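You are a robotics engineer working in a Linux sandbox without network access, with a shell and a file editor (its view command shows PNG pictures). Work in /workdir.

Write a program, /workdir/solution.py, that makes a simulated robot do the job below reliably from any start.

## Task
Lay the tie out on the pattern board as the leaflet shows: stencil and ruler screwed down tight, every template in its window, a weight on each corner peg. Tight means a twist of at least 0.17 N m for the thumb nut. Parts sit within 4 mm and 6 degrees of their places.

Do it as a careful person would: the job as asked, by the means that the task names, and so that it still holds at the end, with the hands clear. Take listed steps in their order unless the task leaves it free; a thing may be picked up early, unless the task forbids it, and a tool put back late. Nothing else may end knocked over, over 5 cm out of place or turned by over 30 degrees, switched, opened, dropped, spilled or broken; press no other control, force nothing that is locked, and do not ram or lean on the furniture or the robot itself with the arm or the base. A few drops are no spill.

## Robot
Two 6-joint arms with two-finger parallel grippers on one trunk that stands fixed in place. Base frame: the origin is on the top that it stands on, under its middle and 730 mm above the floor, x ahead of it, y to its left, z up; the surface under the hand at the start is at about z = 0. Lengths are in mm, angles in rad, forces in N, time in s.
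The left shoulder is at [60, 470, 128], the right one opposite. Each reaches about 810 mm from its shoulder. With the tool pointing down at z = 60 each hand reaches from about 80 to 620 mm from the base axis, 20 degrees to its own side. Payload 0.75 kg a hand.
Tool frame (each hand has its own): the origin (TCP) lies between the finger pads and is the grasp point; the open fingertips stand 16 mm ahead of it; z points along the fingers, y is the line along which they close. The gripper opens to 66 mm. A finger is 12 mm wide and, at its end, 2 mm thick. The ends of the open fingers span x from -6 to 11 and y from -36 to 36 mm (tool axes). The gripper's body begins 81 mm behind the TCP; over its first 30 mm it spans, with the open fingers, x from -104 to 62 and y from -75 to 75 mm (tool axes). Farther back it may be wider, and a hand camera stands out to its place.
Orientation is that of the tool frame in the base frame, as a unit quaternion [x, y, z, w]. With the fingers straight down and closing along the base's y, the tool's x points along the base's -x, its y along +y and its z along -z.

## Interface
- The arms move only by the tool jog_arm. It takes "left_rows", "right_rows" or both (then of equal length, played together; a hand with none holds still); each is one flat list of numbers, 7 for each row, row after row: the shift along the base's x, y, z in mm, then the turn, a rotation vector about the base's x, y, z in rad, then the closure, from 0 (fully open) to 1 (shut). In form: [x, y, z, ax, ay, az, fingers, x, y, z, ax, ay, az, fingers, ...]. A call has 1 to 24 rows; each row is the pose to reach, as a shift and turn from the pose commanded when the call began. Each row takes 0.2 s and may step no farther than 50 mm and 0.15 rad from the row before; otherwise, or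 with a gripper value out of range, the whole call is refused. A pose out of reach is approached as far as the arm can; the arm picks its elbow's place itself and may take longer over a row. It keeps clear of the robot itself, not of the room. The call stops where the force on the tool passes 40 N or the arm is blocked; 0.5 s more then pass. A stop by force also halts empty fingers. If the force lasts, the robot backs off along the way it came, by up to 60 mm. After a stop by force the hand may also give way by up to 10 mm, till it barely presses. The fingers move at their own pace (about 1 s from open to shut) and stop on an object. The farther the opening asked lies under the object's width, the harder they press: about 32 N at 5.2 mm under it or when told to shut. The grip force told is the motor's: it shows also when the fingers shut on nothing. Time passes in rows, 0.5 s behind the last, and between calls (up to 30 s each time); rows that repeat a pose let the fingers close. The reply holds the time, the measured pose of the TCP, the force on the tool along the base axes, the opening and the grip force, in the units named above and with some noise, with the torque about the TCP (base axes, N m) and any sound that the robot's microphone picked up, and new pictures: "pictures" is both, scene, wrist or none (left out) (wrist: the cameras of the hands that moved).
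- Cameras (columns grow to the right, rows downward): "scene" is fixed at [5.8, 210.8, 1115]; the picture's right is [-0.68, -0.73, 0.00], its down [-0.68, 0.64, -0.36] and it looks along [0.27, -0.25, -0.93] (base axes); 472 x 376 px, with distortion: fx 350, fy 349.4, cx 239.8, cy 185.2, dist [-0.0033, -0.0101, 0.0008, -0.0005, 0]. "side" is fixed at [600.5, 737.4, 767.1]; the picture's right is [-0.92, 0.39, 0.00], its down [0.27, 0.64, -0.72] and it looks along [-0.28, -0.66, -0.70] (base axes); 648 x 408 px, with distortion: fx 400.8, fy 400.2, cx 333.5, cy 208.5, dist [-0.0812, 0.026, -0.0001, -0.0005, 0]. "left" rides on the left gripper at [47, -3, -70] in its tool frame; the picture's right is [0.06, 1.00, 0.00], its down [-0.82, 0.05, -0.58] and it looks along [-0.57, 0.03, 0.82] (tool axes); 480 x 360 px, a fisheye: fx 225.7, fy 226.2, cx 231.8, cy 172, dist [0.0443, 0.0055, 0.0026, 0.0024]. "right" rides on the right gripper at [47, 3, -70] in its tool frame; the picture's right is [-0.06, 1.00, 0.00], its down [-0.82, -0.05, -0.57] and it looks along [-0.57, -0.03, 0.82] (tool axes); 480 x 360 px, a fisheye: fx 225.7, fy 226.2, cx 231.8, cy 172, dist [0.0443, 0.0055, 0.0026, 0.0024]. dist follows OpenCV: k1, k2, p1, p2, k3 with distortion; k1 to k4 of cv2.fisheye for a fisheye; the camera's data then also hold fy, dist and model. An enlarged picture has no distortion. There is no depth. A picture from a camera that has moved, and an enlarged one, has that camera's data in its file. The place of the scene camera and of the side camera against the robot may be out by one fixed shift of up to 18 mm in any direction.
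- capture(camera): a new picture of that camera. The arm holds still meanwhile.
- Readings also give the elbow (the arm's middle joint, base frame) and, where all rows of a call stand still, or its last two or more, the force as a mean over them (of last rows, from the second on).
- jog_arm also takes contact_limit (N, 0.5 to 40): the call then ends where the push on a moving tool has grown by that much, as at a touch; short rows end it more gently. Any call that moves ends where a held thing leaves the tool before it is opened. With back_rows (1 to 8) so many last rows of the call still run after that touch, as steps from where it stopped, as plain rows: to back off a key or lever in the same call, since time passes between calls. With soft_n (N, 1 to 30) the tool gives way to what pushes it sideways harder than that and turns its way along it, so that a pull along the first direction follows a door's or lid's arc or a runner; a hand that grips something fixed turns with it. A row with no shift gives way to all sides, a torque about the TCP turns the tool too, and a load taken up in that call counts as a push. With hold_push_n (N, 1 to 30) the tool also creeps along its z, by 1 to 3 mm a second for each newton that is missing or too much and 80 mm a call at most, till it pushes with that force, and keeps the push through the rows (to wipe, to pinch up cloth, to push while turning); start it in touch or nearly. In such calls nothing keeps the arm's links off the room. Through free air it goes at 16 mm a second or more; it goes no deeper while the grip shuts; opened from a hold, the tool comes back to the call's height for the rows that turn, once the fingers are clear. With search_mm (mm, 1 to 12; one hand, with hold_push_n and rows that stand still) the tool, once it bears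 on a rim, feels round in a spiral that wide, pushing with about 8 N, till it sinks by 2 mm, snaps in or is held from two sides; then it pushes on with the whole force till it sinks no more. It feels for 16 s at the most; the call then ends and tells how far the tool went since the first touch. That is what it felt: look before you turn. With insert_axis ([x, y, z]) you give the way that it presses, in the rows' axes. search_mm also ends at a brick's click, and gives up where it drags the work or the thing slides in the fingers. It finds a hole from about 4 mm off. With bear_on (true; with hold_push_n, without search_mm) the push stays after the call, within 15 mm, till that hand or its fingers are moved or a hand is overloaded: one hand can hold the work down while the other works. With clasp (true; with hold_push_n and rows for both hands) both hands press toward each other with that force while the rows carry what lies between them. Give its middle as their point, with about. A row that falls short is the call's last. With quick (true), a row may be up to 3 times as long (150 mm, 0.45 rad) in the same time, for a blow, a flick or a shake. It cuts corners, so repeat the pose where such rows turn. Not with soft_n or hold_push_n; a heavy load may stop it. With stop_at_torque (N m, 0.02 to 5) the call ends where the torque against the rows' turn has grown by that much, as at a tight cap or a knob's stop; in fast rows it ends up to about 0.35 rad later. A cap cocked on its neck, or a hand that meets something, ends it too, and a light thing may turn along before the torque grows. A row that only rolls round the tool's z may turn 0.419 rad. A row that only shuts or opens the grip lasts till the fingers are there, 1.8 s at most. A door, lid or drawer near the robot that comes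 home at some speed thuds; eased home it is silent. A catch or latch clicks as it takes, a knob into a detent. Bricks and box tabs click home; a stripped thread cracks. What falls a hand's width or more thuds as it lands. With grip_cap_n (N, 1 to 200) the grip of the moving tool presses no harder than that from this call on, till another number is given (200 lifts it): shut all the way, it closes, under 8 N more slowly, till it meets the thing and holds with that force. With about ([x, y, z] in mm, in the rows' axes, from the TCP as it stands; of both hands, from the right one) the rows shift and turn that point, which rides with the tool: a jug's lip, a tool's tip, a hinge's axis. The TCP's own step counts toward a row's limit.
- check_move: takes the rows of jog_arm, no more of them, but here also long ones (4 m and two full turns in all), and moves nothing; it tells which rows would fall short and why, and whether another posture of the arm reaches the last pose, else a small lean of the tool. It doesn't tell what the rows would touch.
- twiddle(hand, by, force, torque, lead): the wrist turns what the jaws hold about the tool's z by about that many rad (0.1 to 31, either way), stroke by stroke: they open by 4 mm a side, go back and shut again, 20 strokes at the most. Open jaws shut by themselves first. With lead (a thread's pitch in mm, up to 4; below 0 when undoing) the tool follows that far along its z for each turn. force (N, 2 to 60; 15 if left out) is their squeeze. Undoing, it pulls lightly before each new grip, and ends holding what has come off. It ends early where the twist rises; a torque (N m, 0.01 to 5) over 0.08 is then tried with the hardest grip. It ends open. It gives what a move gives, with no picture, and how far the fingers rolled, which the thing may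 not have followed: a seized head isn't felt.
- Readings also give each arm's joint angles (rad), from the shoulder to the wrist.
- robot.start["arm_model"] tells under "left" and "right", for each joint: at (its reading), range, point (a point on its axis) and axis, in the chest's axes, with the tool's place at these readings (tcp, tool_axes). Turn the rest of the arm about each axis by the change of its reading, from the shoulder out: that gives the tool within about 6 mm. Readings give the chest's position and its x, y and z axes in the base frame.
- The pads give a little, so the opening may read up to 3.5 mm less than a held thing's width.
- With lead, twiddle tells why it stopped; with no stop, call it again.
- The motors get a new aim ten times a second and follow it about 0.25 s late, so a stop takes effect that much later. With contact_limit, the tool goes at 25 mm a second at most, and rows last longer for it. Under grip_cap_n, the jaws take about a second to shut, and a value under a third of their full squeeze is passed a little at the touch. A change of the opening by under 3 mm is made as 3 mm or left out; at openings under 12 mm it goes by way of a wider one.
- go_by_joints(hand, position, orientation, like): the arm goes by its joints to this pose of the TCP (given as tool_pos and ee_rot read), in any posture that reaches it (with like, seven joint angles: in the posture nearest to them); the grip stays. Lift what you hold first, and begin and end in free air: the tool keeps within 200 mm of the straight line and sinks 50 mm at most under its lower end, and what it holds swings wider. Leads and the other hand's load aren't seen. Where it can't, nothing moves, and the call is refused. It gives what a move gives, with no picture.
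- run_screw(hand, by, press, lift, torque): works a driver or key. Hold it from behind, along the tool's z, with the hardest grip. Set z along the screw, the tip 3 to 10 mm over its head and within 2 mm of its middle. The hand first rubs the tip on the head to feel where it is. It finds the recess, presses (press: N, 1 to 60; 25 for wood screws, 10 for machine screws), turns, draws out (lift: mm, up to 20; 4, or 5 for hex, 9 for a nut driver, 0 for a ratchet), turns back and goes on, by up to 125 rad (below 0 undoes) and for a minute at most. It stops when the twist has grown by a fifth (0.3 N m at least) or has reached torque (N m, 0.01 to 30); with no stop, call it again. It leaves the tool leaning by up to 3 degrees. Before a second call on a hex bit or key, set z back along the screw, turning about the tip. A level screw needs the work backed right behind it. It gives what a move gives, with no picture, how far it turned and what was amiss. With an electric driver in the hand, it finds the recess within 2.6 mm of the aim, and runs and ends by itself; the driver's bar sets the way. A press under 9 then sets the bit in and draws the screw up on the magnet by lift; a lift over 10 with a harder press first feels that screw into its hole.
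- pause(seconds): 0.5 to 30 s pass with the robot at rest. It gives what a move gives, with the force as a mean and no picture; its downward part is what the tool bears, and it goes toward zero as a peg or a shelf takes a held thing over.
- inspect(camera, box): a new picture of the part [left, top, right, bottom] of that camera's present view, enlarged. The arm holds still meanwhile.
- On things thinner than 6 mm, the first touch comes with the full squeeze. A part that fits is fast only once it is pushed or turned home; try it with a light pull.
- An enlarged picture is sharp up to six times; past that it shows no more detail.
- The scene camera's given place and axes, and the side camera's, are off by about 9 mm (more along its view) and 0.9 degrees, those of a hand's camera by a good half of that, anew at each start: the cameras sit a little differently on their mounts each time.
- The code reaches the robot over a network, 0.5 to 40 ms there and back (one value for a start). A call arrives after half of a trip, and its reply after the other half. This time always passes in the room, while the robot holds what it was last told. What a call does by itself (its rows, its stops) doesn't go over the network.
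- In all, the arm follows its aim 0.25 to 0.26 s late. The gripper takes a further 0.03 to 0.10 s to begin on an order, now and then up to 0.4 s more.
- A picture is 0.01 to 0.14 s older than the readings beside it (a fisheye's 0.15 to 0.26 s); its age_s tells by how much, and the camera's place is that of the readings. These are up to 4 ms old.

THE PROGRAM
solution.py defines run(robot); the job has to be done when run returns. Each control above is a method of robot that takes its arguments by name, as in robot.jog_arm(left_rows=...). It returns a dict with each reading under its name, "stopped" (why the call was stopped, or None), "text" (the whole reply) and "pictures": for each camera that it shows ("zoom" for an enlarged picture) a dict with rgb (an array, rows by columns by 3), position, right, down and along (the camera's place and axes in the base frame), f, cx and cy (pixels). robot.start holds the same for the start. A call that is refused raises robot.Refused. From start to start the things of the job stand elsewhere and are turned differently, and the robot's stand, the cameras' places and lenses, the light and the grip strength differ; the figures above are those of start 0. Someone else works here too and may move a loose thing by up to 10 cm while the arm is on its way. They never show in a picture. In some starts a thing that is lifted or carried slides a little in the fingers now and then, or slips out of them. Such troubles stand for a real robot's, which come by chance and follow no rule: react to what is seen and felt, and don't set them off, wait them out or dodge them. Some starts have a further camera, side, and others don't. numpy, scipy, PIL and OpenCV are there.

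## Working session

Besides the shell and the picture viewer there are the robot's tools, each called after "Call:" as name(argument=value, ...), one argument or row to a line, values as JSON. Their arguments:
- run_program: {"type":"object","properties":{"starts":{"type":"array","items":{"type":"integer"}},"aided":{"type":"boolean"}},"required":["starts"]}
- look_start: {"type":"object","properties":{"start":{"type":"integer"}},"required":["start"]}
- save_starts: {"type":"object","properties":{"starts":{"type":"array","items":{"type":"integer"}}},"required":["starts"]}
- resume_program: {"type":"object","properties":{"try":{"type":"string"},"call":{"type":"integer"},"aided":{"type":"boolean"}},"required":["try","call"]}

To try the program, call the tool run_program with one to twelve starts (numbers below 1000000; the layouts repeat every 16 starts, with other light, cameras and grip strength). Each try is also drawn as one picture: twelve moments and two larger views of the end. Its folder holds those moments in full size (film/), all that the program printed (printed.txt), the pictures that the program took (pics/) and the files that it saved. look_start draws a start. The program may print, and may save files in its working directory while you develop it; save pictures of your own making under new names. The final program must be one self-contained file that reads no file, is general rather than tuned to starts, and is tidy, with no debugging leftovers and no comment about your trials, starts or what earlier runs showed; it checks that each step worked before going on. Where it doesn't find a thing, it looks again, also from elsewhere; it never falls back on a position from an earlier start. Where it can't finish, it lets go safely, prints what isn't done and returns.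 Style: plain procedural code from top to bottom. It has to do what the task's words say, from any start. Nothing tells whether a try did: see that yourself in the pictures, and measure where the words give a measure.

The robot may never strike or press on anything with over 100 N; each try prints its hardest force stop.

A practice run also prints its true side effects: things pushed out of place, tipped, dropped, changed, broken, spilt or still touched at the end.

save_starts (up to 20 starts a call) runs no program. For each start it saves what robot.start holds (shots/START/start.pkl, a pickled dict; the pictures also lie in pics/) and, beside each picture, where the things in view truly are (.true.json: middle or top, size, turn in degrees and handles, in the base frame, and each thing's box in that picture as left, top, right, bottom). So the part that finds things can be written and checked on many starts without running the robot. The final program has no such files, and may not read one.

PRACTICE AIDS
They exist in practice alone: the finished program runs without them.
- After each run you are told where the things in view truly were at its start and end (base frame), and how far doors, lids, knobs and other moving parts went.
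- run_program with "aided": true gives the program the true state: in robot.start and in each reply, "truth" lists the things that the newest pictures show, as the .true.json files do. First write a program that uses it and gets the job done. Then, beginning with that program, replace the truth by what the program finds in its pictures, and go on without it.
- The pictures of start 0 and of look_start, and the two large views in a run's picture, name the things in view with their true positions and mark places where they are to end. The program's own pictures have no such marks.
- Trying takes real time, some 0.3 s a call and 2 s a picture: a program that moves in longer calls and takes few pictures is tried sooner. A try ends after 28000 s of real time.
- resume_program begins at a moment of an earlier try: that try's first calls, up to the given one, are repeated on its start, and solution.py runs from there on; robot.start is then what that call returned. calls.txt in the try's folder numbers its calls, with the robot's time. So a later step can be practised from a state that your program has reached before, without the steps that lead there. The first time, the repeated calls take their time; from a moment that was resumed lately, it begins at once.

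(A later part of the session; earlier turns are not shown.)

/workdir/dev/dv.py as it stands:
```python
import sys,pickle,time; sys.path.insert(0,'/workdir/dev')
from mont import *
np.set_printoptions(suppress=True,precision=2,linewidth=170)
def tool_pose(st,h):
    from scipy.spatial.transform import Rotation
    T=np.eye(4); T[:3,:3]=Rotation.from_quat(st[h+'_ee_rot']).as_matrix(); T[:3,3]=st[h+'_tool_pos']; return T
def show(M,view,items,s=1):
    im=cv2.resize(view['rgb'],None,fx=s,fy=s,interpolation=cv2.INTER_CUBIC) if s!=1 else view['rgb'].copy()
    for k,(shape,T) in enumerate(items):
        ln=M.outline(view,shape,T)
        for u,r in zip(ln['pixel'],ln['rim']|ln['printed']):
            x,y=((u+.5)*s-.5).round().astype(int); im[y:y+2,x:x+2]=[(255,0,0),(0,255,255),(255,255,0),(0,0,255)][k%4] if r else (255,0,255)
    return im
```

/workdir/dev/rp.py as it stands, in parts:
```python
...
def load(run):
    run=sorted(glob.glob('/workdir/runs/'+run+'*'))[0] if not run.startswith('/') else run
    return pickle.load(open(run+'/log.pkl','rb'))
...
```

```bash
cd /workdir; cat dev/p5_fit.py dev/p6_run.py; cat dev/z_log.py; cat dev/b.sh; cat dev/e19.py
```

```text
# ---------------------------------------------------------------- fitting parts

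ENTRY = dict({colour: 6.0 for colour in WINDOWS}, stencil=STUD_HIGH, ruler=STUD_HIGH - STENCIL_THICK,
             nut=STUD_HIGH - NUT_SEAT, weight=PEG_HIGH)
CHAIN = ('red', 'blue', 'yellow', 'purple', 'orange')
SHOVE = {'blue': 0.0, 'orange': -1.5, 'purple': -2.3}  # along the tie, to leave room for the pieces to come
NUT_ROOM = 38.0
RELAYS = [(140, 0, 0), (130, 70, 0), (130, -70, 0), (100, 0, 0)]  # where a part may be put down for either arm
NUT_SPOTS = ((0, 290), (-50, 340), (60, 260))  # where a fallen nut may be stood up, in the board's axes
ROLL, TIGHT = 2.7, 0.18  # half of a stroke's turn; the least twist to ask for, in N m
MOST_HARD_STROKES = 28


def lever(arm):
    return norm((arm.pose[:3, 3] - arm.shoulder)[:2])


def offset(arm, goal):
    return (arm.pose @ arm.hold - goal)[:3, 3]


def press(arm, goal, level, stray):
    """Lowers the held part by the shoulder alone, which disturbs its place least, to this level over its goal.

    Ends early where the part bears on something or strays so far that it would miss.
    """
    aim = arm.angles + SHOULDER * play(arm)
    for _ in range(9):
        aim = aim + SHOULDER * 3 / lever(arm)
        reply = jog(arm, [aim])
        x, y, z = offset(arm, goal)
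        dbg('    press',offset(arm,goal),reply[arm.hand+'_ft_force'])
        bears = reply['stopped'] or reply[arm.hand + '_ft_force'][2] > 3.8
        if z < level or bears or z > 4.5 and np.hypot(x, y) > stray:
            break


def slide_down(arm, goal, level):
    """Lowers a part that has caught on its studs or peg, in stages. Tells whether it followed."""
    aside = offset(arm, goal)[:2]
    for height in [*np.arange(offset(arm, goal)[2] - 6, level + 2, -7), level]:
        move(arm, frame([*aside, height]) @ goal @ inv(arm.hold), 4)
        dbg('down',height,offset(arm,goal))
        if offset(arm, goal)[2] > max(height, 2) + 4:
            return False
    return True


def target(job, part):
    """A part's goal on the board; for a piece of the tie, midway between its neighbours as they lie."""
    joins = [set(pair) for pair in zip(CHAIN, CHAIN[1:])]
    shifts = [(other.seat - other.goal)[1, 3] for other in job.parts if other.done and {other.kind, part.kind} in joins]
    return frame(EY * sum(shifts) / 2) @ part.goal


def sight_board(job, arm, goal):
    """Sights the board past the held part."""
    return follow_board(job, behind(look(arm), SHAPES[arm.held.kind], arm.pose @ arm.hold), goal)


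def insert(job, arm, part):
    """Brings the held part over its place and taps till it sinks in, then lets go. Tells whether it did."""
    entry, inlay = ENTRY[part.kind], part.kind in WINDOWS
    seat = inv(job.board) @ easiest(job, arm, part.kind, job.board @ target(job, part), inv(arm.hold))[1]
    within = (1.5, 1.5, 4, 1.5) if part.kind == 'weight' else (0.6, 1.3, 4 if part.kind == 'nut' else 0.4, 1.2)
    travel(job, arm, above(job.board @ seat @ inv(arm.hold), CLEAR - BOARD_TOP - seat[2, 3]))
    measure_hold(arm)
    if sight_board(job, arm, job.board @ seat) is None:
        return False
    travel(job, arm, above(job.board @ seat @ inv(arm.hold), entry + 12))
    for tap in range(9):
        measure_hold(arm)
        board = sight_board(job, arm, job.board @ seat)
        if board is None or norm(offset(arm, board @ seat)[:2]) > 12:
            return False
        goal = board @ seat
        aside = frame(np.r_[job.random.normal(size=2) * 0.5 * (tap > 2), entry])
        angles = solved(arm, aside @ goal @ inv(arm.hold), arm.angles + arm.offsets)
        start = chain(arm, angles - SHOULDER * (4.5 if inlay else 2.5) / lever(arm))[0]
        n=len(LOG)  # dev
        move(arm, start, 6)
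        settle(arm, start, within)
        dbg('tap',tap,len(LOG)-n,offset(arm,goal),np.degrees(turn_of(inv(goal)@arm.pose@arm.hold)))
        if miss(arm, start)[0] > 5:
            return False
        press(arm, goal, 0.5 if inlay else entry - 3.5, 2.2 if inlay else 4)
        depth = offset(arm, goal)[2]
        if inlay and depth < min(1.5 + 0.25 * tap, 2.8):
            break
        if not inlay and depth < entry - 2.5 and slide_down(arm, goal, 6 if part.kind == 'nut' else -2):
            break
        move(arm, above(arm.pose, entry + 4.5 - offset(arm, goal)[2]), 6)
    else:
        return False
    if part.kind in SHOVE:
        move(arm, frame(offset(arm, board @ frame(EY * SHOVE[part.kind]) @ part.goal) * [-1, -1, 0]) @ arm.pose)
        dbg('shoved',(inv(board@part.goal)@arm.pose@arm.hold)[:3,3])
    let_go(arm, 6 if part.kind == 'ruler' else 10)
    return True


def roll(arm, to, step, **options):
    """Turns the last joint alone, so that the tool stays in its place."""
    count = int(abs(to - arm.aim[5]) / step) + 1
    return jog(arm, [np.r_[arm.aim[:5], angle] for angle in np.linspace(arm.aim[5], to, count + 1)[1:]], **options)


def sight_nut(job, arm, part):
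    """Measures a nut on its stud; the board is taken to have gone along with it. Tells whether it was made out."""
    view = look(arm, carried(part.pose, EZ * NUT_HIGH), 22)
    for shift, slack in ((1.5, 3), (4, None)):
        found = measured(view, 'nut', part.pose, (shift, shift, 1.5), (0.1, 0.1, 9), slack)
        dbg('  nut',found['share'],(found['pose']-job.board@part.goal)[:3,3],[(t['centre'],t['yaw'],t['tilt']) for t in TRUTH.get('now',[]) if t['name']=='thumb nut' and norm((t['centre']-part.pose[:3,3])[:2])<30])
        if found['share'] > 0.5:
            part.pose = flat(*found['pose'][:3, 3])
            move_board(job, frame((part.pose - job.board @ part.goal)[:3, 3]) @ job.board)
            return True
    return False


def grip_nut(arm, part, level, force):
    """Centres the tool on a nut on its stud and shuts the fingers. Gives the tool's pose there."""
    tool = pointing(*part.pose[:2, 3], level, yaw_of(arm.pose @ DOWN))
    if miss(arm, tool)[0] > 4:
        rise(arm, level + 25)
        move(arm, above(tool, 25))
    if miss(arm, tool)[1] > 9:
        move(arm, tool, 6)
    n=len(LOG)  # dev
    settle(arm, tool, (1.0, 1.5, 9, 1.2))
    set_fingers(arm, 0, grip_cap_n=force)
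    dbg('  shut',len(LOG)-n,arm.opening,(arm.pose-tool)[:3,3],miss(arm,tool)[3])
    return tool


def screw_down(job, arm, part):
    """Runs a nut down its stud stroke by stroke, then tightens it with the hardest grip. Tells whether it got there.

    The nut is tight once it has stood up to the asked twist twice. A weak grip slips round it before that; each such
    stroke still takes it a little farther, so a long series of them is made.
    """
    seat = (job.board @ part.goal)[2, 3]
    level, part.pose = seat + 3.5 + TIP, flat(*part.pose[:3, 3])
    astray, seated, hard_strokes, confirmed, slack, unseen = True, False, 0, 0, 0, 0
    make_way(job, arm)
    for _ in range(2 * MOST_HARD_STROKES):
        start = ROLL - 0.8 * ((hard_strokes + unseen) % 4) * (seated or unseen > 0)
        if confirmed == 2 or hard_strokes == MOST_HARD_STROKES or unseen == 3:
            break
        set_fingers(arm, NUT_ROOM)
        if astray or arm.adrift and not seated:
            rise(arm, level + 30)
            travel(job, arm, pointing(*part.pose[:2, 3], level + 30, bearing(arm, part.pose[:3, 3]) + start))
            fix_command(arm)
        roll(arm, start, 0.4)
        unseen = 0 if sight_nut(job, arm, part) else unseen + 1
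        tool = None if unseen else grip_nut(arm, part, level, 200 if seated else 21)
        astray = unseen > 0 or abs(arm.opening - NUT_WIDTH) > 2.5
        if astray:
            continue
        if seated:
            reply = roll(arm, arm.aim[5] - 0.4, 0.03, stop_at_torque=max(TIGHT, 0.24 - 0.012 * hard_strokes))
        else:
            reply = roll(arm, -ROLL, 0.4 if part.pose[2, 3] > seat + 1.7 else 0.14, stop_at_torque=0.1)
        dbg('stroke',seated,(arm.pose-tool)[:3,3],miss(arm,tool)[3],arm.angles[5],arm.opening,reply[arm.hand+'_grasp_force'],reply[arm.hand+'_wrist_torque'][2],(reply['stopped'] or '')[:50],reply.get('sound') or '')
        twisted, astray = 'torque' in (reply['stopped'] or ''), miss(arm, tool)[0] > 3.5
        slack = 0 if twisted or confirmed or reply[arm.hand + '_wrist_torque'][2] > 0.09 else slack + seated
        hard_strokes, confirmed = hard_strokes + seated, confirmed + (seated and twisted)
        seated = seated or twisted
        if slack == 2:
            seated, hard_strokes, slack = False, 0, 0
    set_fingers(arm, NUT_ROOM)
    rise(arm, level + 25)
    if unseen:
        seek(job, arm, part)
    if confirmed < 2 and hard_strokes == MOST_HARD_STROKES:
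        print('The fingers slip round a thumb nut, so its twist could not be confirmed.')
    return confirmed == 2 or hard_strokes == MOST_HARD_STROKES


def in_place(job, arm, part):
    """Tells whether the hand's camera sees the part lie in its place, and notes how."""
    view, goal = look(arm), job.board @ part.goal
    close = view if RADIUS_OF[part.kind] > 100 else close_up(arm, part.kind, carried(goal, EZ * 5), 12)
    board = follow_board(job, behind(view, SHAPES[part.kind], goal), goal)
    if board is None:
        return False
    close, goal = behind(close, assembly(job), board), board @ part.goal
    seated = measured(close, part.kind, goal, (1.2, 1.2, 0.3), (0.3, 0.3, 1), 3)
    found = likelier(seated, measured(close, part.kind, goal, 2, 4))
    off = inv(goal) @ found['pose']
    dbg('verify',part.kind,found is seated,seated['merit'],found['share'],found['count'],found['merit'],off[:3,3],np.degrees(turn_of(off)),truth_of(job,part))
    if found['share'] < 0.52 or found['count'] < 40 or norm(off[:3, 3]) > 3.2 or tilt_of(off) > 0.05:
        return False
    if part.kind in WINDOWS:
        part.seat = part.goal @ flat(*off[:2, 3], 0, yaw_of(off))
    return True


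def check_stands(job, arm, goal):
    """Up to three poses from which an arm can look at a place on the board."""
    way = bearing(arm, goal[:3, 3])
    stands = [pointing(*(goal[:3, 3] - turn(EZ * way) @ EX * back)[:2], 110, way + spin)
              for back in (25, 50, 75) for spin in (0, 1.4, -1.4)]
    return [stand for stand in stands if strain(job, arm, stand) < np.inf][:3]


def verify(job, arm, part):
    """Checks a part's place from where the hand is, and if that fails with the nearer arm from other sides."""
    make_way(job, arm)
    rise(arm, 105)
    part.done = False
    part.done = norm((arm.pose - job.board @ part.goal)[:2, 3]) < 65 and in_place(job, arm, part)
    regain_board(job)
    arm = arm if part.done else arm_beside(job, job.board @ part.goal)
    for stand in check_stands(job, arm, job.board @ part.goal):
        if not part.done:
            make_way(job, arm)
            travel(job, arm, stand)
            set_fingers(arm, WIDEST)
            part.done = in_place(job, arm, part)
    if part.done:
        part.pose = job.board @ part.seat
    else:
        seek(job, arm, part)


def stand_up(job, part):
    """Takes a fallen nut with the hand leaning one way, and sets it down with the hand leaning the other way."""
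    tilt = tilt_of(part.pose)
    cost, arm, grip, width = cheapest(
        (taking(job, arm, part, part.pose, grip, width) + 8 * max(0.6, tilt_of(grip @ DOWN)), arm, grip, width)
        for arm in job.arms for grip, width in grips('nut', tilt))
    dbg('STAND UP',arm.hand,cost,np.degrees(tilt),np.degrees(tilt_of(part.pose@grip@DOWN)))
    if cost < np.inf and pick(job, arm, part, grip, width):
        spots = [carried(job.board, (x, arm.side * y, MAT_TOP - BOARD_TOP)) for x, y in NUT_SPOTS]
        pose = frame(free_spot(job, part, spots), turn(-EY * max(0, tilt_of(grip @ DOWN) - 0.68)))
        set_down(job, arm, easiest(job, arm, 'nut', above(pose, MAT_TOP - lowest('nut', pose)), inv(arm.hold))[1])
        seek(job, arm, part)


def put_back(job, arm):
    """Sets the held part down where it came from, or beside the board if it came from there."""
    part = arm.held
    pose = part.pose
    if pose[2, 3] > BOARD_TOP - 3 and RADIUS_OF[part.kind] < 100:
        pose = flat(*free_spot(job, part, RELAYS), yaw_of(pose))
    set_down(job, arm, pose)


def bring(job, part):
    """One step toward a part's place: stands it up, hands it over by way of the table, fits it or screws it down."""
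    goal = job.board @ part.goal
    if part.kind == 'nut' and norm((part.pose - goal)[:2, 3]) < 11 and tilt_of(part.pose) < 0.5:
        arm, part.pose = arm_beside(job, goal), frame((*goal[:2, 3], part.pose[2, 3]))
        if screw_down(job, arm, part):
            verify(job, arm, part)
        return
    if part.kind == 'nut' and tilt_of(part.pose) > 0.3:
        stand_up(job, part)
        return
    takers = [arm_beside(job, goal)] if part.kind == 'nut' else job.arms
    plan, relay = best_grip(job, takers, part, part.pose, goal), None
    if plan[0] > 3:
        place = free_spot(job, part, RELAYS)
        stops = [flat(*place, yaw) for yaw in np.arange(1 if part.kind in ROUND else 8) * np.pi / 4]
        firsts = [best_grip(job, job.arms, part, part.pose, stop) for stop in stops]
        cost, first, stop = cheapest((first[0] + best_grip(job, takers, part, stop, goal)[0], first, stop)
                                     for first, stop in zip(firsts, stops))
        if cost < plan[0] - 0.5:
            plan, relay = first, stop
    cost, arm, grip, width = plan
    dbg('INSTALL',part.kind,arm and arm.hand,cost,relay is not None,width,arm and np.degrees(tilt_of(grip@DOWN)))
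    if cost == np.inf:
        part.pose = None
    elif pick(job, arm, part, grip, width):
        if relay is not None:
            set_down(job, arm, easiest(job, arm, part.kind, relay, inv(arm.hold))[1])
            return
        if not insert(job, arm, part):
            job.failed.append(part.pose @ grip)
            put_back(job, arm)
        elif part.kind != 'nut':
            verify(job, arm, part)
        for other in job.parts:
            adjoins = {part.kind, other.kind} <= set(WINDOWS) and norm(other.goal - part.goal) < 50
            if adjoins and other.done and other is not part:
                verify(job, arm, other)


def advance(job, part):
    """Takes the nearest part of the right kind one step toward this place."""
    regain_board(job)
    if job.board_lost:
        return
    kin = [other for other in job.parts if other.kind == part.kind and not other.done and other.pose is not None]
    if not kin:
        survey(job, job.arms)
        return
    nearest = min(kin, key=lambda other: norm((other.pose - job.board @ part.goal)[:3, 3]))
    part.pose, nearest.pose = nearest.pose, part.pose
    try:
        bring(job, part)
    except Dropped:
        arm = next(arm for arm in job.arms if arm.held)
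        dbg('DROPPED',part.kind,arm.pose[:3,3])
        arm.held = None
        seek(job, arm, part)


def review(job):
    """Looks once more at every part that lies loose on the board."""
    for arm in job.arms:
        for part in job.parts[4:]:
            if arm is arm_beside(job, job.board @ part.goal):
                verify(job, arm, part)


# ---------------------------------------------------------------- the job

def work(job):
    """Does the leaflet's steps in their order, and stops at the first that can't be done."""
    while part := next((part for part in job.parts if not part.done), None):
        if part.tries == 0: checkpoint('p%d'%[p is part for p in job.parts].index(True),job)  # dev
        part.tries += 1
        if part.tries > 14:
            return
        advance(job, part)
        if all(part.done for part in job.parts):
            review(job)


def lay_out(job):
    """Finds the board, calibrates the arms on it, finds the parts and fits them."""
    for arm in job.arms:
        rest(arm)
    if not find_board(job):
        print('The pattern board was not found.')
        return
    for arm in job.arms:
        if not (calibrate(job, arm) or calibrate(job, arm)):
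            print('The', arm.hand, 'arm could not be calibrated.')
            return
    survey(job, job.arms)
    work(job)


def withdraw(job, arm):
    """Puts down whatever the hand still holds, and takes it clear of the table."""
    if arm.held:
        with suppress(Dropped):
            put_back(job, arm)
    arm.held = None
    rise(arm, 130)
    set_fingers(arm, WIDEST)
    rest(arm)


def run(robot):
    job = new_job(robot)
    try:
        lay_out(job)
    except robot.Refused as refusal:
        print('The robot refused a move:', refusal)
    for arm in sorted(job.arms, key=lambda arm: arm.side * arm.pose[1, 3]):
        with suppress(robot.Refused):
            withdraw(job, arm)
    missing = [part.kind + ' template' * (part.kind in WINDOWS) for part in job.parts if not part.done]
    print('Not in place: ' + ', '.join(missing) if missing else 'The tie is laid out.')


# ---- dev harness
import pickle as _pk, traceback as _tb
LOG=[]; TRUTH={}; TAG=['']
class Proxy:
    def __init__(s,robot):
        s._r=robot; s.Refused=robot.Refused; s.start=robot.start; s._rec('start',{},robot.start)
    def _rec(s,name,kw,r):
        q=dict(r); q['pictures']={c:dict(p,rgb=cv2.imencode('.png',p['rgb'],[cv2.IMWRITE_PNG_COMPRESSION,1])[1]) for c,p in (r.get('pictures') or {}).items()} if not type(s._r).__name__=='Replay' else {}
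        LOG.append(dict(name=name,kw=kw,r=q,tag=TAG[0]))
        if r.get('truth'): TRUTH['now']=r['truth']
        if r.get('stopped') and 'as much as was asked' not in r['stopped']: print('  [%d] STOPPED'%(len(LOG)-1),r['stopped'][:150])
        for l in r['text'].split('\n'):
            if name=='jog_arm' and ('reach' in l or 'short' in l or 'sound' in l or 'heard' in l): print('  [%d]'%(len(LOG)-1),l[:200])
    def __getattr__(s,name):
        def f(**kw):
            try: r=getattr(s._r,name)(**kw)
            except s._r.Refused as e:
                LOG.append(dict(name=name,kw=kw,r=None,tag=str(e))); print('REFUSED',name,e); raise
            s._rec(name,kw,r); return r
        return f
def dbg(*a):
    print('[%d]'%(len(LOG)-1),*[np.round(x,2) if isinstance(x,(np.ndarray,float)) else x for x in a])
def checkpoint(name,job):
    rs=[(o,o.robot) for o in job.arms+[job]]
    for o,r in rs: o.robot=None
    _pk.dump((len(LOG)-1+BASE[0],job),open('cp_%s.pkl'%name,'wb')); print('checkpoint',name,len(LOG)-1+BASE[0])
    for o,r in rs: o.robot=r
BASE=[0]
def restore(robot,path):
    import glob
    n,job=_pk.load(open(sorted(glob.glob('/workdir/runs/'+path+'.pkl'))[-1],'rb')); BASE[0]=n; job.robot=robot
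    for a in job.arms:
        a.robot=robot; p=a.pose; note(a,robot.start); print('restored',a.hand,np.round(np.abs(p-a.pose).max(),2))
    return job
VIEWS=[]
_look=look
def look(arm,*a,**k):
    v=_look(arm,*a,**k); VIEWS.append(dict(i=len(LOG)-1,tag=TAG[0],hand=arm.hand,eye=v['eye'],mount=arm.mount,opening=arm.opening,white=arm.white,pose=arm.pose,fits=[])); v['log']=VIEWS[-1]; return v
_fit=fit
def fit(view,shape,pose,*a,**k):
    f=_fit(view,shape,pose,*a,**k)
    if 'log' in view: view['log']['fits'].append(([n for n in SHAPES if SHAPES[n]['point'] is shape['point']],pose,f['pose'],f['share'],f['merit'],f['count'])); view['log']['blockers']=[dict(hulls=b['hulls'],plates=[(p[0],None,p[2]) for p in b['plates']]) for b in view['blockers']]
    return f
_run=run
def run(robot):
    np.set_printoptions(suppress=True,precision=2,linewidth=200)
    import sys; out=sys.stdout; sys.stdout=open('dbg.txt','w',buffering=1)
    try: _run(Proxy(robot))
    except Exception: print(_tb.format_exc())
    sys.stdout.close(); sys.stdout=out; print(open('dbg.txt').read().split('\n')[-2])
    if not type(robot).__name__=='Replay': _pk.dump(LOG,open('log.pkl','wb')); _pk.dump(VIEWS,open('views.pkl','wb'))

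def truth_of(job,part):
    NAME={'red':'knot','blue':'upper','yellow':'middle','purple':'lower','orange':'tip','teal':'collar','pink':'collar'}
    g=(job.board@part.goal)[:3,3]
    t=sorted([t for t in TRUTH.get('now',[]) if NAME.get(part.kind,part.kind) in t['name']],key=lambda t:norm(np.array(t['centre'])-g))
    return 'TRUE z %.0f tilt %.0f'%(t[0]['centre'][2],t[0]['tilt']) if t else ''
#!/bin/sh
cd /workdir && dev/mk.sh dev/p1_vision.py dev/p2_arm.py dev/p3_find.py dev/p4_handle.py dev/p5_fit.py "$@"


# ---------------------------------------------------------------- the job

def work(job):
    """Does the leaflet's steps in their order, and stops at the first that can't be done."""
    while part := next((part for part in job.parts if not part.done), None):
        if part.tries == 0: checkpoint('p%d'%[p is part for p in job.parts].index(True),job)  # dev
        part.tries += 1
        if part.tries > 14:
            return
        advance(job, part)
        if all(part.done for part in job.parts):
            review(job)


def lay_out(job):
    """Finds the board, calibrates the arms on it, finds the parts and fits them."""
    for arm in job.arms:
        rest(arm)
    if not find_board(job):
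        print('The pattern board was not found.')
        return
    for arm in job.arms:
        if not (calibrate(job, arm) or calibrate(job, arm)):
            print('The', arm.hand, 'arm could not be calibrated.')
            return
    survey(job, job.arms)
    work(job)


def withdraw(job, arm):
    """Puts down whatever the hand still holds, and takes it clear of the table."""
    if arm.held:
        with suppress(Dropped):
            put_back(job, arm)
    arm.held = None
    rise(arm, 130)
    set_fingers(arm, WIDEST)
    rest(arm)


def run(robot):
    job = new_job(robot)
    try:
        lay_out(job)
    except robot.Refused as refusal:
        print('The robot refused a move:', refusal)
    for arm in sorted(job.arms, key=lambda arm: arm.side * arm.pose[1, 3]):
        with suppress(robot.Refused):
            withdraw(job, arm)
    missing = [part.kind + ' template' * (part.kind in WINDOWS) for part in job.parts if not part.done]
    print('Not in place: ' + ', '.join(missing) if missing else 'The tie is laid out.')

_grips=grips
def grips(kind,tilt=0.0):
    return [g for g in _grips(kind,tilt) if kind!='weight' or tilt_of(g[0]@DOWN)>0.3]
def review(job): pass
def run(robot):
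    job=restore(robot,'031_start33/cp_p14')
    work(job)
    for arm in job.arms: withdraw(job,arm)
    print([p.kind for p in job.parts if not p.done])
```

```bash
cd /workdir; sed -n 85,163p dev/p3_find.py; sed -n 1,90p dev/p4_handle.py
```

```text
def likely_poses(view, kind, place, tilts):
    """The poses in which the part's silhouette covers the patch at this place best."""
    eye, size = view['eye'][:3, 3], RADIUS_OF[kind] + 12
    cell = size / 36
    like, places = from_above(view, kind, place, 44 * cell + 0.6 * size, cell)
    scored = []
    for axes in stances(kind, tilts):
        pose = frame(place - axes @ EZ * 5 * (kind != 'board'), axes)
        mask = np.zeros((89, 89), np.uint8)
        for corners, full in BODIES[kind]:
            rays = carried(pose, corners) - eye
            cells = ((eye + rays * (place[2] - eye[2]) / rays[:, 2:] - place)[:, 1::-1] / cell + 44) * 8
            cv2.fillConvexPoly(mask, cv2.convexHull(cells.astype(np.int32)), full, shift=3)
        kernel = 2.0 * mask - cv2.dilate(mask, np.ones((9, 9)))
        _, score, _, (column, row) = cv2.minMaxLoc(cv2.matchTemplate(like, kernel.astype(np.float32), cv2.TM_CCORR))
        scored.append((score / np.abs(kernel).sum() + score * cell ** 2 / AREA_OF[kind],
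                       frame(places[row + 44, column + 44] - place) @ pose))
    kept = []
    for _, pose in sorted(scored, key=lambda entry: -entry[0])[:40]:
        if all(norm(turn_of(pose @ inv(other))) > 0.45 for other in kept):
            kept.append(pose)
    return kept


def measured(view, kind, pose, shift, degrees, slack=None):
    """Fits a part that may be off by so much along and about the base's axes; its outline by the slack, if known."""
    back = inv(view['eye'])
    shape = SHAPES['fallen nut' if kind == 'nut' and tilt_of(pose) > 0.3 else kind]
    spread = doubt(back @ frame(pose[:3, 3]), shift, degrees)
    if slack is None:
        found = search(view, shape, back @ pose, spread)
    else:
        reach = int(np.clip(slack * view['f'] / norm((back @ pose)[:3, 3]), 4, 40))
        found = fit(view, shape, back @ pose, spread, reach)
    return dict(found, pose=view['eye'] @ found['pose'])


def likelier(plain, other):
    """One picture tells little of depth and tilt, so a fit in which they are free has to be clearly better."""
    return other if other['merit'] > 1.35 * plain['merit'] else plain


def best_of(fits):
    return max(fits, key=lambda found: found['merit'], default=NO_FIT)


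def slid(view, kind, found, shift, degrees):
    """The ruler looks alike all along, and one end may be out of view, so its fit is tried anew along its length."""
    if kind != 'ruler' or found['share'] > 0.9:
        return found
    return best_of(measured(view, kind, found['pose'] @ flat(0, y, 0), (3, 3, shift), (degrees, degrees, 2), 4)
                   for y in range(-90, 91, 6))


def lowest(kind, pose):
    return min(carried(pose, corners)[:, 2].min() for corners, _ in BODIES[kind])


def recognise(view, kind, place, known=()):
    """The best fit of a part to the patch at this place: lying flat, tilted on something, or as last known."""
    def fits(tilts, count, levels, shift, degrees):
        for pose in likely_poses(view, kind, place, tilts)[:count]:
            ray = pose[:3, 3] - view['eye'][:3, 3]
            for level in levels:
                lying = frame(ray * (level - lowest(kind, pose)) / ray[2]) @ pose
                yield measured(view, kind, lying, (4, 4, shift), (degrees, degrees, 8), 3 + RADIUS_OF[kind] / 20)

    levels = [0, MAT_TOP] + [REST_TOP] * (kind in ('ruler', 'weight'))
    if place[2] > 26:
        levels = BOARD_TOP + np.array([0, 4, 9] + [13, 17] * (kind == 'nut'))
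    level = slid(view, kind, best_of(fits([0], 2, levels, 0.5, 0.4)), 0.5, 0.4)
    others = [measured(view, kind, pose, (3, 3, 1.5), 5) for pose in known if tilt_of(pose) > 0.1]
    if kind != 'nut':
        others += fits([14, 30], 5, levels[:2], 4, 12) if RADIUS_OF[kind] < 100 else fits([0], 2, levels, 5, 4)
        return likelier(level, slid(view, kind, best_of(others), 2, 2))
    if level['share'] > 0.75:
        return level
    others += [found for tilts in ([43, 55], [90], [135, 180]) for found in fits(tilts, 12, levels, 0.7, 12)]
    return max([level, *others], key=lambda found: found['share'])

# ---------------------------------------------------------------- the job and the search for its parts

TEMPLATE_ORDER = ('blue', 'red', 'orange', 'purple', 'yellow', 'teal', 'pink')
# Where the left hand looks from, as x, y and yaw; the right hand's stands are mirrored.
LOOKOUTS = ((300, 250, 0.0), (440, 250, 0.0), (140, 250, 0.0),
            (300, 40, -1.0), (420, 430, 1.0), (270, 470, 2.4), (170, 100, 1.5))
BOARD_LOOKOUTS = ((290, 60, -1.0), (330, 150, 0.0), (250, 20, -2.4))


def new_job(robot):
    """The parts in the leaflet's order, with their goals in the board's axes."""
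    def part(kind, x, y, z):
        return SimpleNamespace(kind=kind, goal=flat(x, y, z), seat=flat(x, y, z), pose=None, done=False, tries=0)

    parts = [part('stencil', 0, 0, 0), part('ruler', STUDS[0][0], 0, STENCIL_THICK)]
    parts += [part('nut', *at, NUT_SEAT) for at in STUDS]
    parts += [part(colour, *centroid(WINDOWS[colour]), 0) for colour in TEMPLATE_ORDER]
    parts += [part('weight', *at, 0) for at in PEGS]
    arms = [new_arm(robot, hand) for hand in ('left', 'right')]
    return SimpleNamespace(robot=robot, arms=arms, parts=parts, board=None, board_lost=False,
                           errors=np.zeros(30), spread=np.diag(np.r_[BOARD_DOUBT, ARM_DOUBT, ARM_DOUBT] ** 2),
                           sightings=[], failed=[], random=np.random.default_rng(0))


def above(pose, height):
    return frame(EZ * height) @ pose


def on_board(job, points, margin=0.0):
    return np.all(np.abs(carried(inv(job.board), points)[..., :2]) - margin < BOARD_HALF, -1)


def rise(arm, level):
    if arm.pose[2, 3] < level - 4:
        move(arm, above(arm.pose, level - arm.pose[2, 3]), 15)


def arm_beside(job, pose):
    return job.arms[int(pose[1, 3] < 0)]


def make_way(job, arm):
    for other in job.arms:
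        if other is not arm and other.side * other.pose[1, 3] < 400:
            rise(other, 130)
            rest(other)


def lookouts(job, arms, stands):
    """Gives each arm with what its camera sees from one stand after another."""
    for arm in arms:
        make_way(job, arm)
        rise(arm, 130)
        for x, y, yaw in np.array(stands) + job.random.uniform(-1, 1, (len(stands), 3)) * (12, 12, 0.2):
            move(arm, pointing(x, arm.side * y, 230, arm.side * yaw))
            set_fingers(arm, WIDEST)
            yield arm, look(arm)


def board_in(view):
    best = best_of(measured(view, 'board', pose, 15, (1, 1, 5), 15)
                   for place in patches(view, 'board', np.array([400, 0, BOARD_TOP]), 400)
                   for pose in likely_poses(view, 'board', place, [0])[:2])
    dbg('board in',best['share'],best['count'],best['merit'])
    return flat(*best['pose'][:2, 3], BOARD_TOP, yaw_of(best['pose'])) if best['count'] > 60 else None


def find_board(job):
    """Looks for the board with the scene camera, and if that fails with the hands' cameras."""
    picture = job.robot.capture(camera='scene')['pictures']['scene']
    job.board = board_in(dict(prepared(picture, white_of(picture['rgb'])), eye=read_pose(picture)))
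    views = lookouts(job, job.arms, LOOKOUTS[:4])
    while job.board is None and (outlook := next(views, None)):
        job.board = board_in(outlook[1])
    job.first_board = job.board
    return job.board is not None


def convincing(found):
    return found['share'] > 0.52 and found['count'] > 40 and found['merit'] > 0.2


def close_up(arm, kind, place, margin):
    return look(arm) if RADIUS_OF[kind] > 100 else look(arm, place, RADIUS_OF[kind] + margin)


def levelled(kind, pose):
    """A round part's pose, spun about its axis so that its y is level; the ruler's, so that it needs no half turn."""
    if kind == 'ruler':
```

```bash
cd /workdir; grep -n "" runs/036_start46/dbg.txt | sed -n '/checkpoint p3/,$p' | cut -c1-230 | head -90; cat dev/ed.py; cat dev/rp.py
```

```text
121:checkpoint p3 334
122:[334] INSTALL nut left 1.28 True 24.7 11.46
123:[340] locate nut 1.0 80 0.56 [181.49 423.23   8.33] [-1.77  1.   -1.07] 0.1
124:[340] INSTALL nut left 1.32 True 24.7 11.46
125:[347] locate nut 0.99 79 0.55 [180.67 422.32   8.51] [-0.82 -0.91  0.18] 0.09
126:[347] INSTALL nut left 2.07 True 24.7 21.77
127:  [352] left hand out of reach, approached as far as the arm can: row 1 (row 1: the arm would meet the robot's body; short by 11.0 mm and 0.017 rad)
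128:[354] locate nut 1.0 80 0.58 [181.71 423.56   8.69] [1.04 1.23 0.18] 0.02
129:  [355] left hand out of reach, approached as far as the arm can: row 1 (row 1: the arm would meet the robot's body; short by 29.0 mm and 0.017 rad)
130:  [356] left hand out of reach, approached as far as the arm can: row 1 (row 1: the arm would meet the robot's body; short by 32.0 mm and 0.07 rad)
131:  [357] left hand out of reach, approached as far as the arm can: row 1 (row 1: the arm would meet the robot's body; short by 32.0 mm and 0.07 rad)
132:  [358] left hand out of reach, approached as far as the arm can: row 1 (row 1: the arm would meet the robot's body; short by 32.0 mm and 0.07 rad)
133:  [359] left hand out of reach, approached as far as the arm can: row 1 (row 1: the arm would meet the robot's body; short by 33.0 mm and 0.07 rad)
134:  [360] left hand out of reach, approached as far as the arm can: row 1 (row 1: the arm would meet the robot's body; short by 12.0 mm and 0.017 rad)
135:  [361] left hand out of reach, approached as far as the arm can: row 1 (row 1: the arm would meet the robot's body; short by 24.0 mm and 0.017 rad)
136:  [362] left hand out of reach, approached as far as the arm can: row 1 (row 1: the arm would meet the robot's body; short by 34.0 mm and 0.087 rad)
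137:  [363] left hand out of reach, approached as far as the arm can: row 1 (row 1: the arm would meet the robot's body; short by 32.0 mm and 0.087 rad)
138:  [364] left hand out of reach, approached as far as the arm can: row 1 (row 1: the arm would meet the robot's body; short by 33.0 mm and 0.087 rad)
139:  [365] left hand out of reach, approached as far as the arm can: row 1 (row 1: the arm would meet the robot's body; short by 35.0 mm and 0.087 rad)
140:  [366] left hand out of reach, approached as far as the arm can: row 1 (row 1: the arm would meet the robot's body; short by 35.0 mm and 0.087 rad)
141:  [367] left hand out of reach, approached as far as the arm can: row 1 (row 1: the arm would meet the robot's body; short by 32.0 mm and 0.087 rad)
142:[367] at grip [ 0.89 63.38  0.84  0.73]
143:[367] closed 42.0 [ 0.89 63.38  0.84  0.73]
144:[369] INSTALL nut left 2.09 True 24.7 21.77
145:REFUSED go_by_joints it found no way there; nothing moved
146:[374] locate nut 1.0 80 0.56 [180.61 422.68   8.97] [-1.09 -0.88  0.28] 0.04
147:  [375] left hand out of reach, approached as far as the arm can: row 1 (row 1: the arm would meet the robot's body; short by 11.0 mm and 0.017 rad)
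148:  [376] left hand out of reach, approached as far as the arm can: row 1 (row 1: the arm would meet the robot's body; short by 27.0 mm and 0.07 rad)
149:  [377] left hand out of reach, approached as far as the arm can: row 1 (row 1: the arm would meet the robot's body; short by 26.0 mm and 0.07 rad)
150:  [378] left hand out of reach, approached as far as the arm can: row 1 (row 1: the arm would meet the robot's body; short by 26.0 mm and 0.07 rad)
151:  [379] left hand out of reach, approached as far as the arm can: row 1 (row 1: the arm would meet the robot's body; short by 27.0 mm and 0.07 rad)
152:  [380] left hand out of reach, approached as far as the arm can: row 1 (row 1: the arm would meet the robot's body; short by 12.0 mm and 0.017 rad)
153:  [381] left hand out of reach, approached as far as the arm can: row 1 (row 1: the arm would meet the robot's body; short by 20.0 mm and 0.052 rad)
154:  [382] left hand out of reach, approached as far as the arm can: row 1 (row 1: the arm would meet the robot's body; short by 33.0 mm and 0.105 rad)
155:  [383] left hand out of reach, approached as far as the arm can: row 1 (row 1: the arm would meet the robot's body; short by 33.0 mm and 0.087 rad)
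156:  [384] left hand out of reach, approached as far as the arm can: row 1 (row 1: the arm would meet the robot's body; short by 32.0 mm and 0.087 rad)
157:  [385] left hand out of reach, approached as far as the arm can: row 1 (row 1: the arm would meet the robot's body; short by 33.0 mm and 0.087 rad)
158:  [386] left hand out of reach, approached as far as the arm can: row 1 (row 1: the arm would meet the robot's body; short by 33.0 mm and 0.087 rad)
159:  [387] left hand out of reach, approached as far as the arm can: row 1 (row 1: the arm would meet the robot's body; short by 30.0 mm and 0.087 rad)
160:[387] at grip [13.08 53.37  0.02  4.37]
161:[387] closed 42.5 [13.08 53.37  0.02  4.37]
162:[389] INSTALL nut left 2.1 True 24.7 11.46
163:REFUSED go_by_joints it found no way there; nothing moved
164:  [391] left hand out of reach, approached as far as the arm can: row 11 (row 11: the arm would meet the robot's body; short by 1.0 mm and 0.07 rad)
165:  [392] left hand out of reach, approached as far as the arm can: row 1 (row 1: the arm would meet the robot's body; short by 7.0 mm and 0.087 rad)
166:[394] locate nut 0.99 79 0.54 [181.31 422.89   8.32] [ 0.69  0.21 -0.65] 0.06
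167:  [395] left hand out of reach, approached as far as the arm can: row 1 (row 1: the arm would meet the robot's body; short by 14.0 mm and 0.07 rad)
168:  [396] left hand out of reach, approached as far as the arm can: row 1 (row 1: the arm would meet the robot's body; short by 32.0 mm and 0.122 rad)
169:  [397] left hand out of reach, approached as far as the arm can: row 1 (row 1: the arm would meet the robot's body; short by 30.0 mm and 0.105 rad)
170:  [398] left hand out of reach, approached as far as the arm can: row 1 (row 1: the arm would meet the robot's body; short by 33.0 mm and 0.105 rad)
171:  [399] left hand out of reach, approached as far as the arm can: row 1 (row 1: the arm would meet the robot's body; short by 36.0 mm and 0.105 rad)
172:  [400] left hand out of reach, approached as far as the arm can: row 1 (row 1: the arm would meet the robot's body; short by 13.0 mm and 0.035 rad)
173:  [401] left hand out of reach, approached as far as the arm can: row 1 (row 1: the arm would meet the robot's body; short by 19.0 mm and 0.07 rad)
174:  [402] left hand out of reach, approached as far as the arm can: row 1 (row 1: the arm would meet the robot's body; short by 33.0 mm and 0.122 rad)
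175:  [403] left hand out of reach, approached as far as the arm can: row 1 (row 1: the arm would meet the robot's body; short by 31.0 mm and 0.122 rad)
176:  [404] left hand out of reach, approached as far as the arm can: row 1 (row 1: the arm would meet the robot's body; short by 32.0 mm and 0.122 rad)
177:  [405] left hand out of reach, approached as far as the arm can: row 1 (row 1: the arm would meet the robot's body; short by 32.0 mm and 0.122 rad)
178:  [406] left hand out of reach, approached as far as the arm can: row 1 (row 1: the arm would meet the robot's body; short by 32.0 mm and 0.122 rad)
179:  [407] left hand out of reach, approached as far as the arm can: row 1 (row 1: the arm would meet the robot's body; short by 32.0 mm and 0.122 rad)
180:[407] at grip [ 6.33 61.23  2.74  9.76]
181:[407] closed 42.5 [ 6.33 61.23  2.74  9.76]
182:[409] INSTALL nut left 2.73 True 24.7 11.46
183:REFUSED go_by_joints it found no way there; nothing moved
184:[414] locate nut 1.0 80 0.56 [181.36 423.43   8.35] [0.05 0.55 0.03] 0.09
185:  [415] left hand out of reach, approached as far as the arm can: row 1 (row 1: the arm would meet the robot's body; short by 9.0 mm and 0.035 rad)
186:  [416] left hand out of reach, approached as far as the arm can: row 1 (row 1: the arm would meet the robot's body; short by 36.0 mm and 0.122 rad)
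187:  [417] left hand out of reach, approached as far as the arm can: row 1 (row 1: the arm would meet the robot's body; short by 39.0 mm and 0.14 rad)
188:  [418] left hand out of reach, approached as far as the arm can: row 1 (row 1: the arm would meet the robot's body; short by 38.0 mm and 0.14 rad)
189:  [419] left hand out of reach, approached as far as the arm can: row 1 (row 1: the arm would meet the robot's body; short by 39.0 mm and 0.14 rad)
190:  [420] left hand out of reach, approached as far as the arm can: row 1 (row 1: the arm would meet the robot's body; short by 11.0 mm and 0.035 rad)
191:  [421] left hand out of reach, approached as far as the arm can: row 1 (row 1: the arm would meet the robot's body; short by 18.0 mm and 0.07 rad)
192:  [422] left hand out of reach, approached as far as the arm can: row 1 (row 1: the arm would meet the robot's body; short by 37.0 mm and 0.14 rad)
193:  [423] left hand out of reach, approached as far as the arm can: row 1 (row 1: the arm would meet the robot's body; short by 20.0 mm and 0.07 rad)
194:  [424] left hand out of reach, approached as far as the arm can: row 1 (row 1: the arm would meet the robot's body; short by 19.0 mm and 0.07 rad)
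195:  [425] left hand out of reach, approached as far as the arm can: row 1 (row 1: the arm would meet the robot's body; short by 18.0 mm and 0.07 rad)
196:  [426] left hand out of reach, approached as far as the arm can: row 1 (row 1: the arm would meet the robot's body; short by 19.0 mm and 0.07 rad)
197:  [427] left hand out of reach, approached as far as the arm can: row 1 (row 1: the arm would meet the robot's body; short by 17.0 mm and 0.07 rad)
198:[427] at grip [19.32 66.08 11.29  2.78]
199:[427] closed 42.2 [19.32 66.08 11.29  2.78]
200:[429] INSTALL nut left 2.05 True 24.7 11.46
201:REFUSED go_by_joints it found no way there; nothing moved
202:  [432] STOPPED stopped in row 3 (left hand): the force on the tool passed its limit at 52 N (the readings are from after the stop); the commanded pose is now the mea
203:[436] locate nut 0.84 67 0.45 [182.04 423.4    9.2 ] [ 0.68 -0.04  0.84] 0.29
204:[436] INSTALL nut left 2.78 True 24.7 21.77
205:REFUSED go_by_joints it found no way there; nothing moved
206:[441] locate nut 0.92 47 0.55 [180.24 421.82   9.06] [-1.8  -1.58 -0.14] 0.13
207:  [447] left hand out of reach, approached as far as the arm can: row 16 (row 16: the arm would meet the robot's body; short by 3.0 mm and 0.052 rad)
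208:  [448] left hand out of reach, approached as far as the arm can: row 1 (row 1: the arm would meet the robot's body; short by 10.0 mm and 0.052 rad)
209:  [449] left hand out of reach, approached as far as the arm can: row 1 (row 1: the arm would meet the robot's body; short by 33.0 mm and 0.087 rad)
210:  [450] left hand out of reach, approached as far as the arm can: row 1 (row 1: the arm would meet the robot's body; short by 33.0 mm and 0.087 rad)
def sub(path,a,b):
    s=open(path).read(); assert s.count(a)==1,(path,a,s.count(a)); open(path,'w').write(s.replace(a,b))
def fn(path,name,new):
    import re
    s=open(path).read(); m=re.search(r'^def %s\(.*?(?=^\S|\Z)'%name,s[:],re.S|re.M)
    start=s.index('def %s('%name) if s.startswith('def %s('%name) else s.index('\ndef %s('%name)+1
    m=re.compile(r'\n\n\n(?=\S)|\n*\Z').search(s,start)
    open(path,'w').write(s[:start]+new.strip('\n')+s[m.start():] if new else s[:start]+s[m.end():])
P1,P2,P3,P4,P5,P6=['/workdir/dev/%s.py'%p for p in ('p1_vision','p2_arm','p3_find','p4_handle','p5_fit','p6_run')]
import sys,pickle,time,glob; sys.path.insert(0,'/workdir/dev'); sys.path.insert(0,'/workdir')
from dv import *
def load(run):
    run=sorted(glob.glob('/workdir/runs/'+run+'*'))[0] if not run.startswith('/') else run
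    return pickle.load(open(run+'/log.pkl','rb'))
def reply(e):
    r=dict(e['r']); r['pictures']={c:dict(p,rgb=cv2.imdecode(p['rgb'],1)) for c,p in r['pictures'].items()}; return r
def pic(e): return list(reply(e)['pictures'].values())[0]
class End(BaseException): pass
class Replay:
    replay=1
    class Refused(Exception): pass
    def __init__(s,L,stop=None): s.L=L; s.i=0; s.stop=stop or len(L); s.start=reply(L[0])
    def __getattr__(s,name):
        def f(**kw):
            s.i+=1
            if s.i>=min(s.stop+1,len(s.L)) or s.L[s.i]['name']!=name: print('replay ends at',s.i,name); raise End()
            if s.L[s.i]['r'] is None: raise s.Refused(s.L[s.i]['tag'])
            return reply(s.L[s.i])
        return f
def build(*parts):
    import types; M=types.ModuleType('M'); src=''.join(open('/workdir/dev/'+p+'.py').read() for p in parts)
    open('/tmp/_m.py','w').write(src); exec(compile(src,'/tmp/_m.py','exec'),M.__dict__); return M
def views(run):
    run=sorted(glob.glob('/workdir/runs/'+run+'*'))[0]; return pickle.load(open(run+'/views.pkl','rb'))
def rebuilt(M,L,v,fingers=True):
    from numpy.linalg import inv
    return dict(M.prepared(pic(L[v['i']]),v['white'],[M.placed(M.finger_shape(v['opening']),inv(v['mount']))] if fingers else []),eye=v['eye'])
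def sheet(M,run,lo,hi,path='/workdir/v/a1.png',cols=4,size=None,pick=None):
    L=load(run); ims=[];lab=[]
    for v in views(run):
        if (lo<=v['i']<=hi) if pick is None else v['i'] in pick:
            w=rebuilt(M,L,v); best={}
            for f in v['fits']:
                if f[0] and (f[0][0] not in best or f[4]>best[f[0][0]][4]): best[f[0][0]]=f
            ims.append(show(M,w,[(M.SHAPES[k],f[2]) for k,f in best.items()])); lab.append('%d %s'%(v['i'],' '.join('%s %.2f'%(k,f[3]) for k,f in best.items())))
    mont(ims,path,cols,size,lab)
ALL=("p1_vision","p2_arm","p3_find","p4_handle","p5_fit")
```

```bash
cd /workdir; grep -n "STOPPED\|INSTALL\|REFUSED" runs/036_start46/dbg.txt | cut -c1-200 | tail -32; cat > dev/t80.py <<'E'
from rp import *
np.set_printoptions(suppress=True,precision=2,linewidth=200)
L=load('036_start46')
for i in list(range(426,438)):
    e=L[i]; r=e['r']
    if r is None: print(i,e['name'],'refused',e['kw']); continue
    print(i,e['name'],len(e['kw'].get('left_rows',[]))//7,np.array(r['left_tool_pos']),np.array(r['left_joint angles']),np.array(r['left_ft_force']),(r['stopped'] or '')[:60])
    if 'left_rows' in e['kw'] and i in (430,431,432): print(np.array(e['kw']['left_rows']).reshape(-1,7))
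E
cd dev; python3 t80.py
```

```text
21:[128] INSTALL stencil left 0.3 False 32 0.0
40:[165] INSTALL ruler left 0.0 False 45 0.0
64:[213] INSTALL nut left 0.2 False 24.7 0.0
100:  [290] STOPPED stopped in row 4 (left hand): the torque grew by the amount asked; the commanded pose is now the measured one
107:  [303] STOPPED stopped in row 4 (left hand): the torque grew by the amount asked; the commanded pose is now the measured one
117:  [329] STOPPED stopped in row 4 (left hand): the torque grew by the amount asked; the commanded pose is now the measured one
122:[334] INSTALL nut left 1.28 True 24.7 11.46
124:[340] INSTALL nut left 1.32 True 24.7 11.46
126:[347] INSTALL nut left 2.07 True 24.7 21.77
144:[369] INSTALL nut left 2.09 True 24.7 21.77
145:REFUSED go_by_joints it found no way there; nothing moved
162:[389] INSTALL nut left 2.1 True 24.7 11.46
163:REFUSED go_by_joints it found no way there; nothing moved
182:[409] INSTALL nut left 2.73 True 24.7 11.46
183:REFUSED go_by_joints it found no way there; nothing moved
200:[429] INSTALL nut left 2.05 True 24.7 11.46
201:REFUSED go_by_joints it found no way there; nothing moved
202:  [432] STOPPED stopped in row 3 (left hand): the force on the tool passed its limit at 52 N (the readings are from after the stop); the commanded pose is now the mea
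204:[436] INSTALL nut left 2.78 True 24.7 21.77
205:REFUSED go_by_joints it found no way there; nothing moved
217:[456] INSTALL nut left 2.76 True 24.7 11.46
218:REFUSED go_by_joints it found no way there; nothing moved
219:  [458] STOPPED stopped in row 10 (left hand): the force on the tool passed its limit at 49 N (the readings are from after the stop); the commanded pose is now the me
220:  [460] STOPPED stopped in row 4 (left hand): the force on the tool passed its limit at 44 N (the readings are from after the stop); the commanded pose is now the mea
229:[478] INSTALL nut left 3.49 True 24.7 11.46
230:  [479] STOPPED stopped (left hand): the force on the tool passed its limit at 82 N (the readings are from after the stop); the commanded pose is now the measured one
231:  [480] STOPPED stopped in row 4 (left hand): the force on the tool passed its limit at 47 N (the readings are from after the stop); the commanded pose is now the mea
233:[485] INSTALL nut left 4.15 True 24.7 21.77
234:REFUSED go_by_joints it found no way there; nothing moved
249:REFUSED jog_arm row 1 steps farther than a row can; nothing moved
251:REFUSED jog_arm row 1 steps farther than a row can; nothing moved
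426 jog_arm 3 [193.4 443.4  98.2] [ 0.51 -0.57  0.    2.56 -0.21  1.33 -0.5 ] [ 2.3 -0.5  1.5] 
427 jog_arm 3 [193.4 443.3  98.4] [ 0.51 -0.57  0.    2.56 -0.21  1.33 -0.5 ] [3.5 0.1 1.1] 
428 jog_arm 3 [193.4 443.3  98.4] [ 0.51 -0.57  0.    2.56 -0.21  1.33 -0.5 ] [2.5 0.1 0.2] 
429 jog_arm 5 [206.9 432.1 106.7] [ 0.53 -0.51  0.    2.49 -0.22  1.35 -0.46] [-1.6  1.2 -1.4] 
430 go_by_joints refused {'hand': 'left', 'position': [84.54717739238401, 483.9803904566223, -17.152130584725647], 'orientation': [0.4274813165274392, 0.8549933060966952, 0.0888577821823795, -0.27991153083686793], 'like': [0.535794805397117, -0.5066896382952244, 0.0, 2.4915958507495257, -0.21897723577855102, 1.344810980169842, -0.4611883786193222]}
431 jog_arm 10 [335.2 301.2  29.5] [ 0.73  0.27  0.    1.98 -0.32  1.2  -0.17] [-19.8  15.2  29. ] 
[[  18.4   -13.15   -6.8     0.     -0.01    0.      0.35]
 [  34.75  -25.52  -14.08    0.01   -0.01    0.      0.35]
 [  50.94  -39.08  -22.19    0.02   -0.02    0.      0.35]
 [  66.24  -53.47  -30.59    0.03   -0.02    0.      0.35]
 [  81.46  -69.61  -40.09    0.04   -0.03    0.      0.35]
 [  95.91  -87.12  -50.19    0.05   -0.04   -0.      0.35]
 [ 109.48 -105.99  -60.82    0.06   -0.05   -0.      0.35]
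 [ 122.02 -126.25  -71.93    0.07   -0.06   -0.01    0.35]
 [ 133.43 -147.9   -83.49    0.09   -0.07   -0.01    0.35]
 [ 133.43 -147.9   -83.49    0.09   -0.07   -0.01    0.35]]
432 jog_arm 15 [331.7 301.2  31.7] [ 0.76  0.22  0.    2.04 -0.36  1.13 -0.1 ] [-2.8  3.   0.4] stopped in row 3 (left hand): the force on the tool passed i
[[-13.98  30.22 -11.79   0.05  -0.02   0.02   0.35]
 [-30.74  59.1  -20.08   0.09  -0.03   0.04   0.35]
 [-28.08  52.94 -18.28   0.1   -0.07   0.14   0.35]
 [-25.49  46.78 -16.4    0.12  -0.1    0.24   0.35]
 [-22.96  40.62 -14.43   0.13  -0.14   0.34   0.35]
 [-20.47  34.48 -12.37   0.15  -0.17   0.44   0.35]
 [-18.03  28.35 -10.23   0.17  -0.2    0.54   0.35]
 [-15.63  22.23  -8.01   0.18  -0.23   0.63   0.35]
 [-13.27  16.13  -5.71   0.2   -0.26   0.73   0.35]
 [-10.94  10.06  -3.34   0.22  -0.28   0.83   0.35]
 [ -8.63   4.02  -0.89   0.24  -0.3    0.93   0.35]
 [ -6.36  -1.99   1.63   0.27  -0.32   1.03   0.35]
 [ -4.1   -7.96   4.22   0.29  -0.33   1.13   0.35]
 [ -1.87 -13.88   6.87   0.31  -0.35   1.23   0.35]
 [ -1.87 -13.88   6.87   0.31  -0.35   1.23   0.35]]
433 jog_arm 14 [215.3 347.4 133. ] [ 0.75 -0.11  0.    2.12 -0.08  1.66  1.06] [ 1.2 -2.  -0.2] 
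434 jog_arm 11 [209.8 347.4 129.4] [ 0.76 -0.13  0.    2.15 -0.07  1.63  1.08] [ 1.4 -2.2 -0.6] 
435 jog_arm 3 [209.7 347.5 129.3] [ 0.76 -0.13  0.    2.15 -0.07  1.63  1.08] [ 2.7 -2.1 -0.3] Traceback (most recent call last):
  File "/workdir/dev/t80.py", line 7, in <module>
    print(i,e['name'],len(e['kw'].get('left_rows',[]))//7,np.array(r['left_tool_pos']),np.array(r['left_joint angles']),np.array(r['left_ft_force']),(r['stopped'] or '')[:60])
                                                                   ~^^^^^^^^^^^^^^^^^
KeyError: 'left_tool_pos'
```

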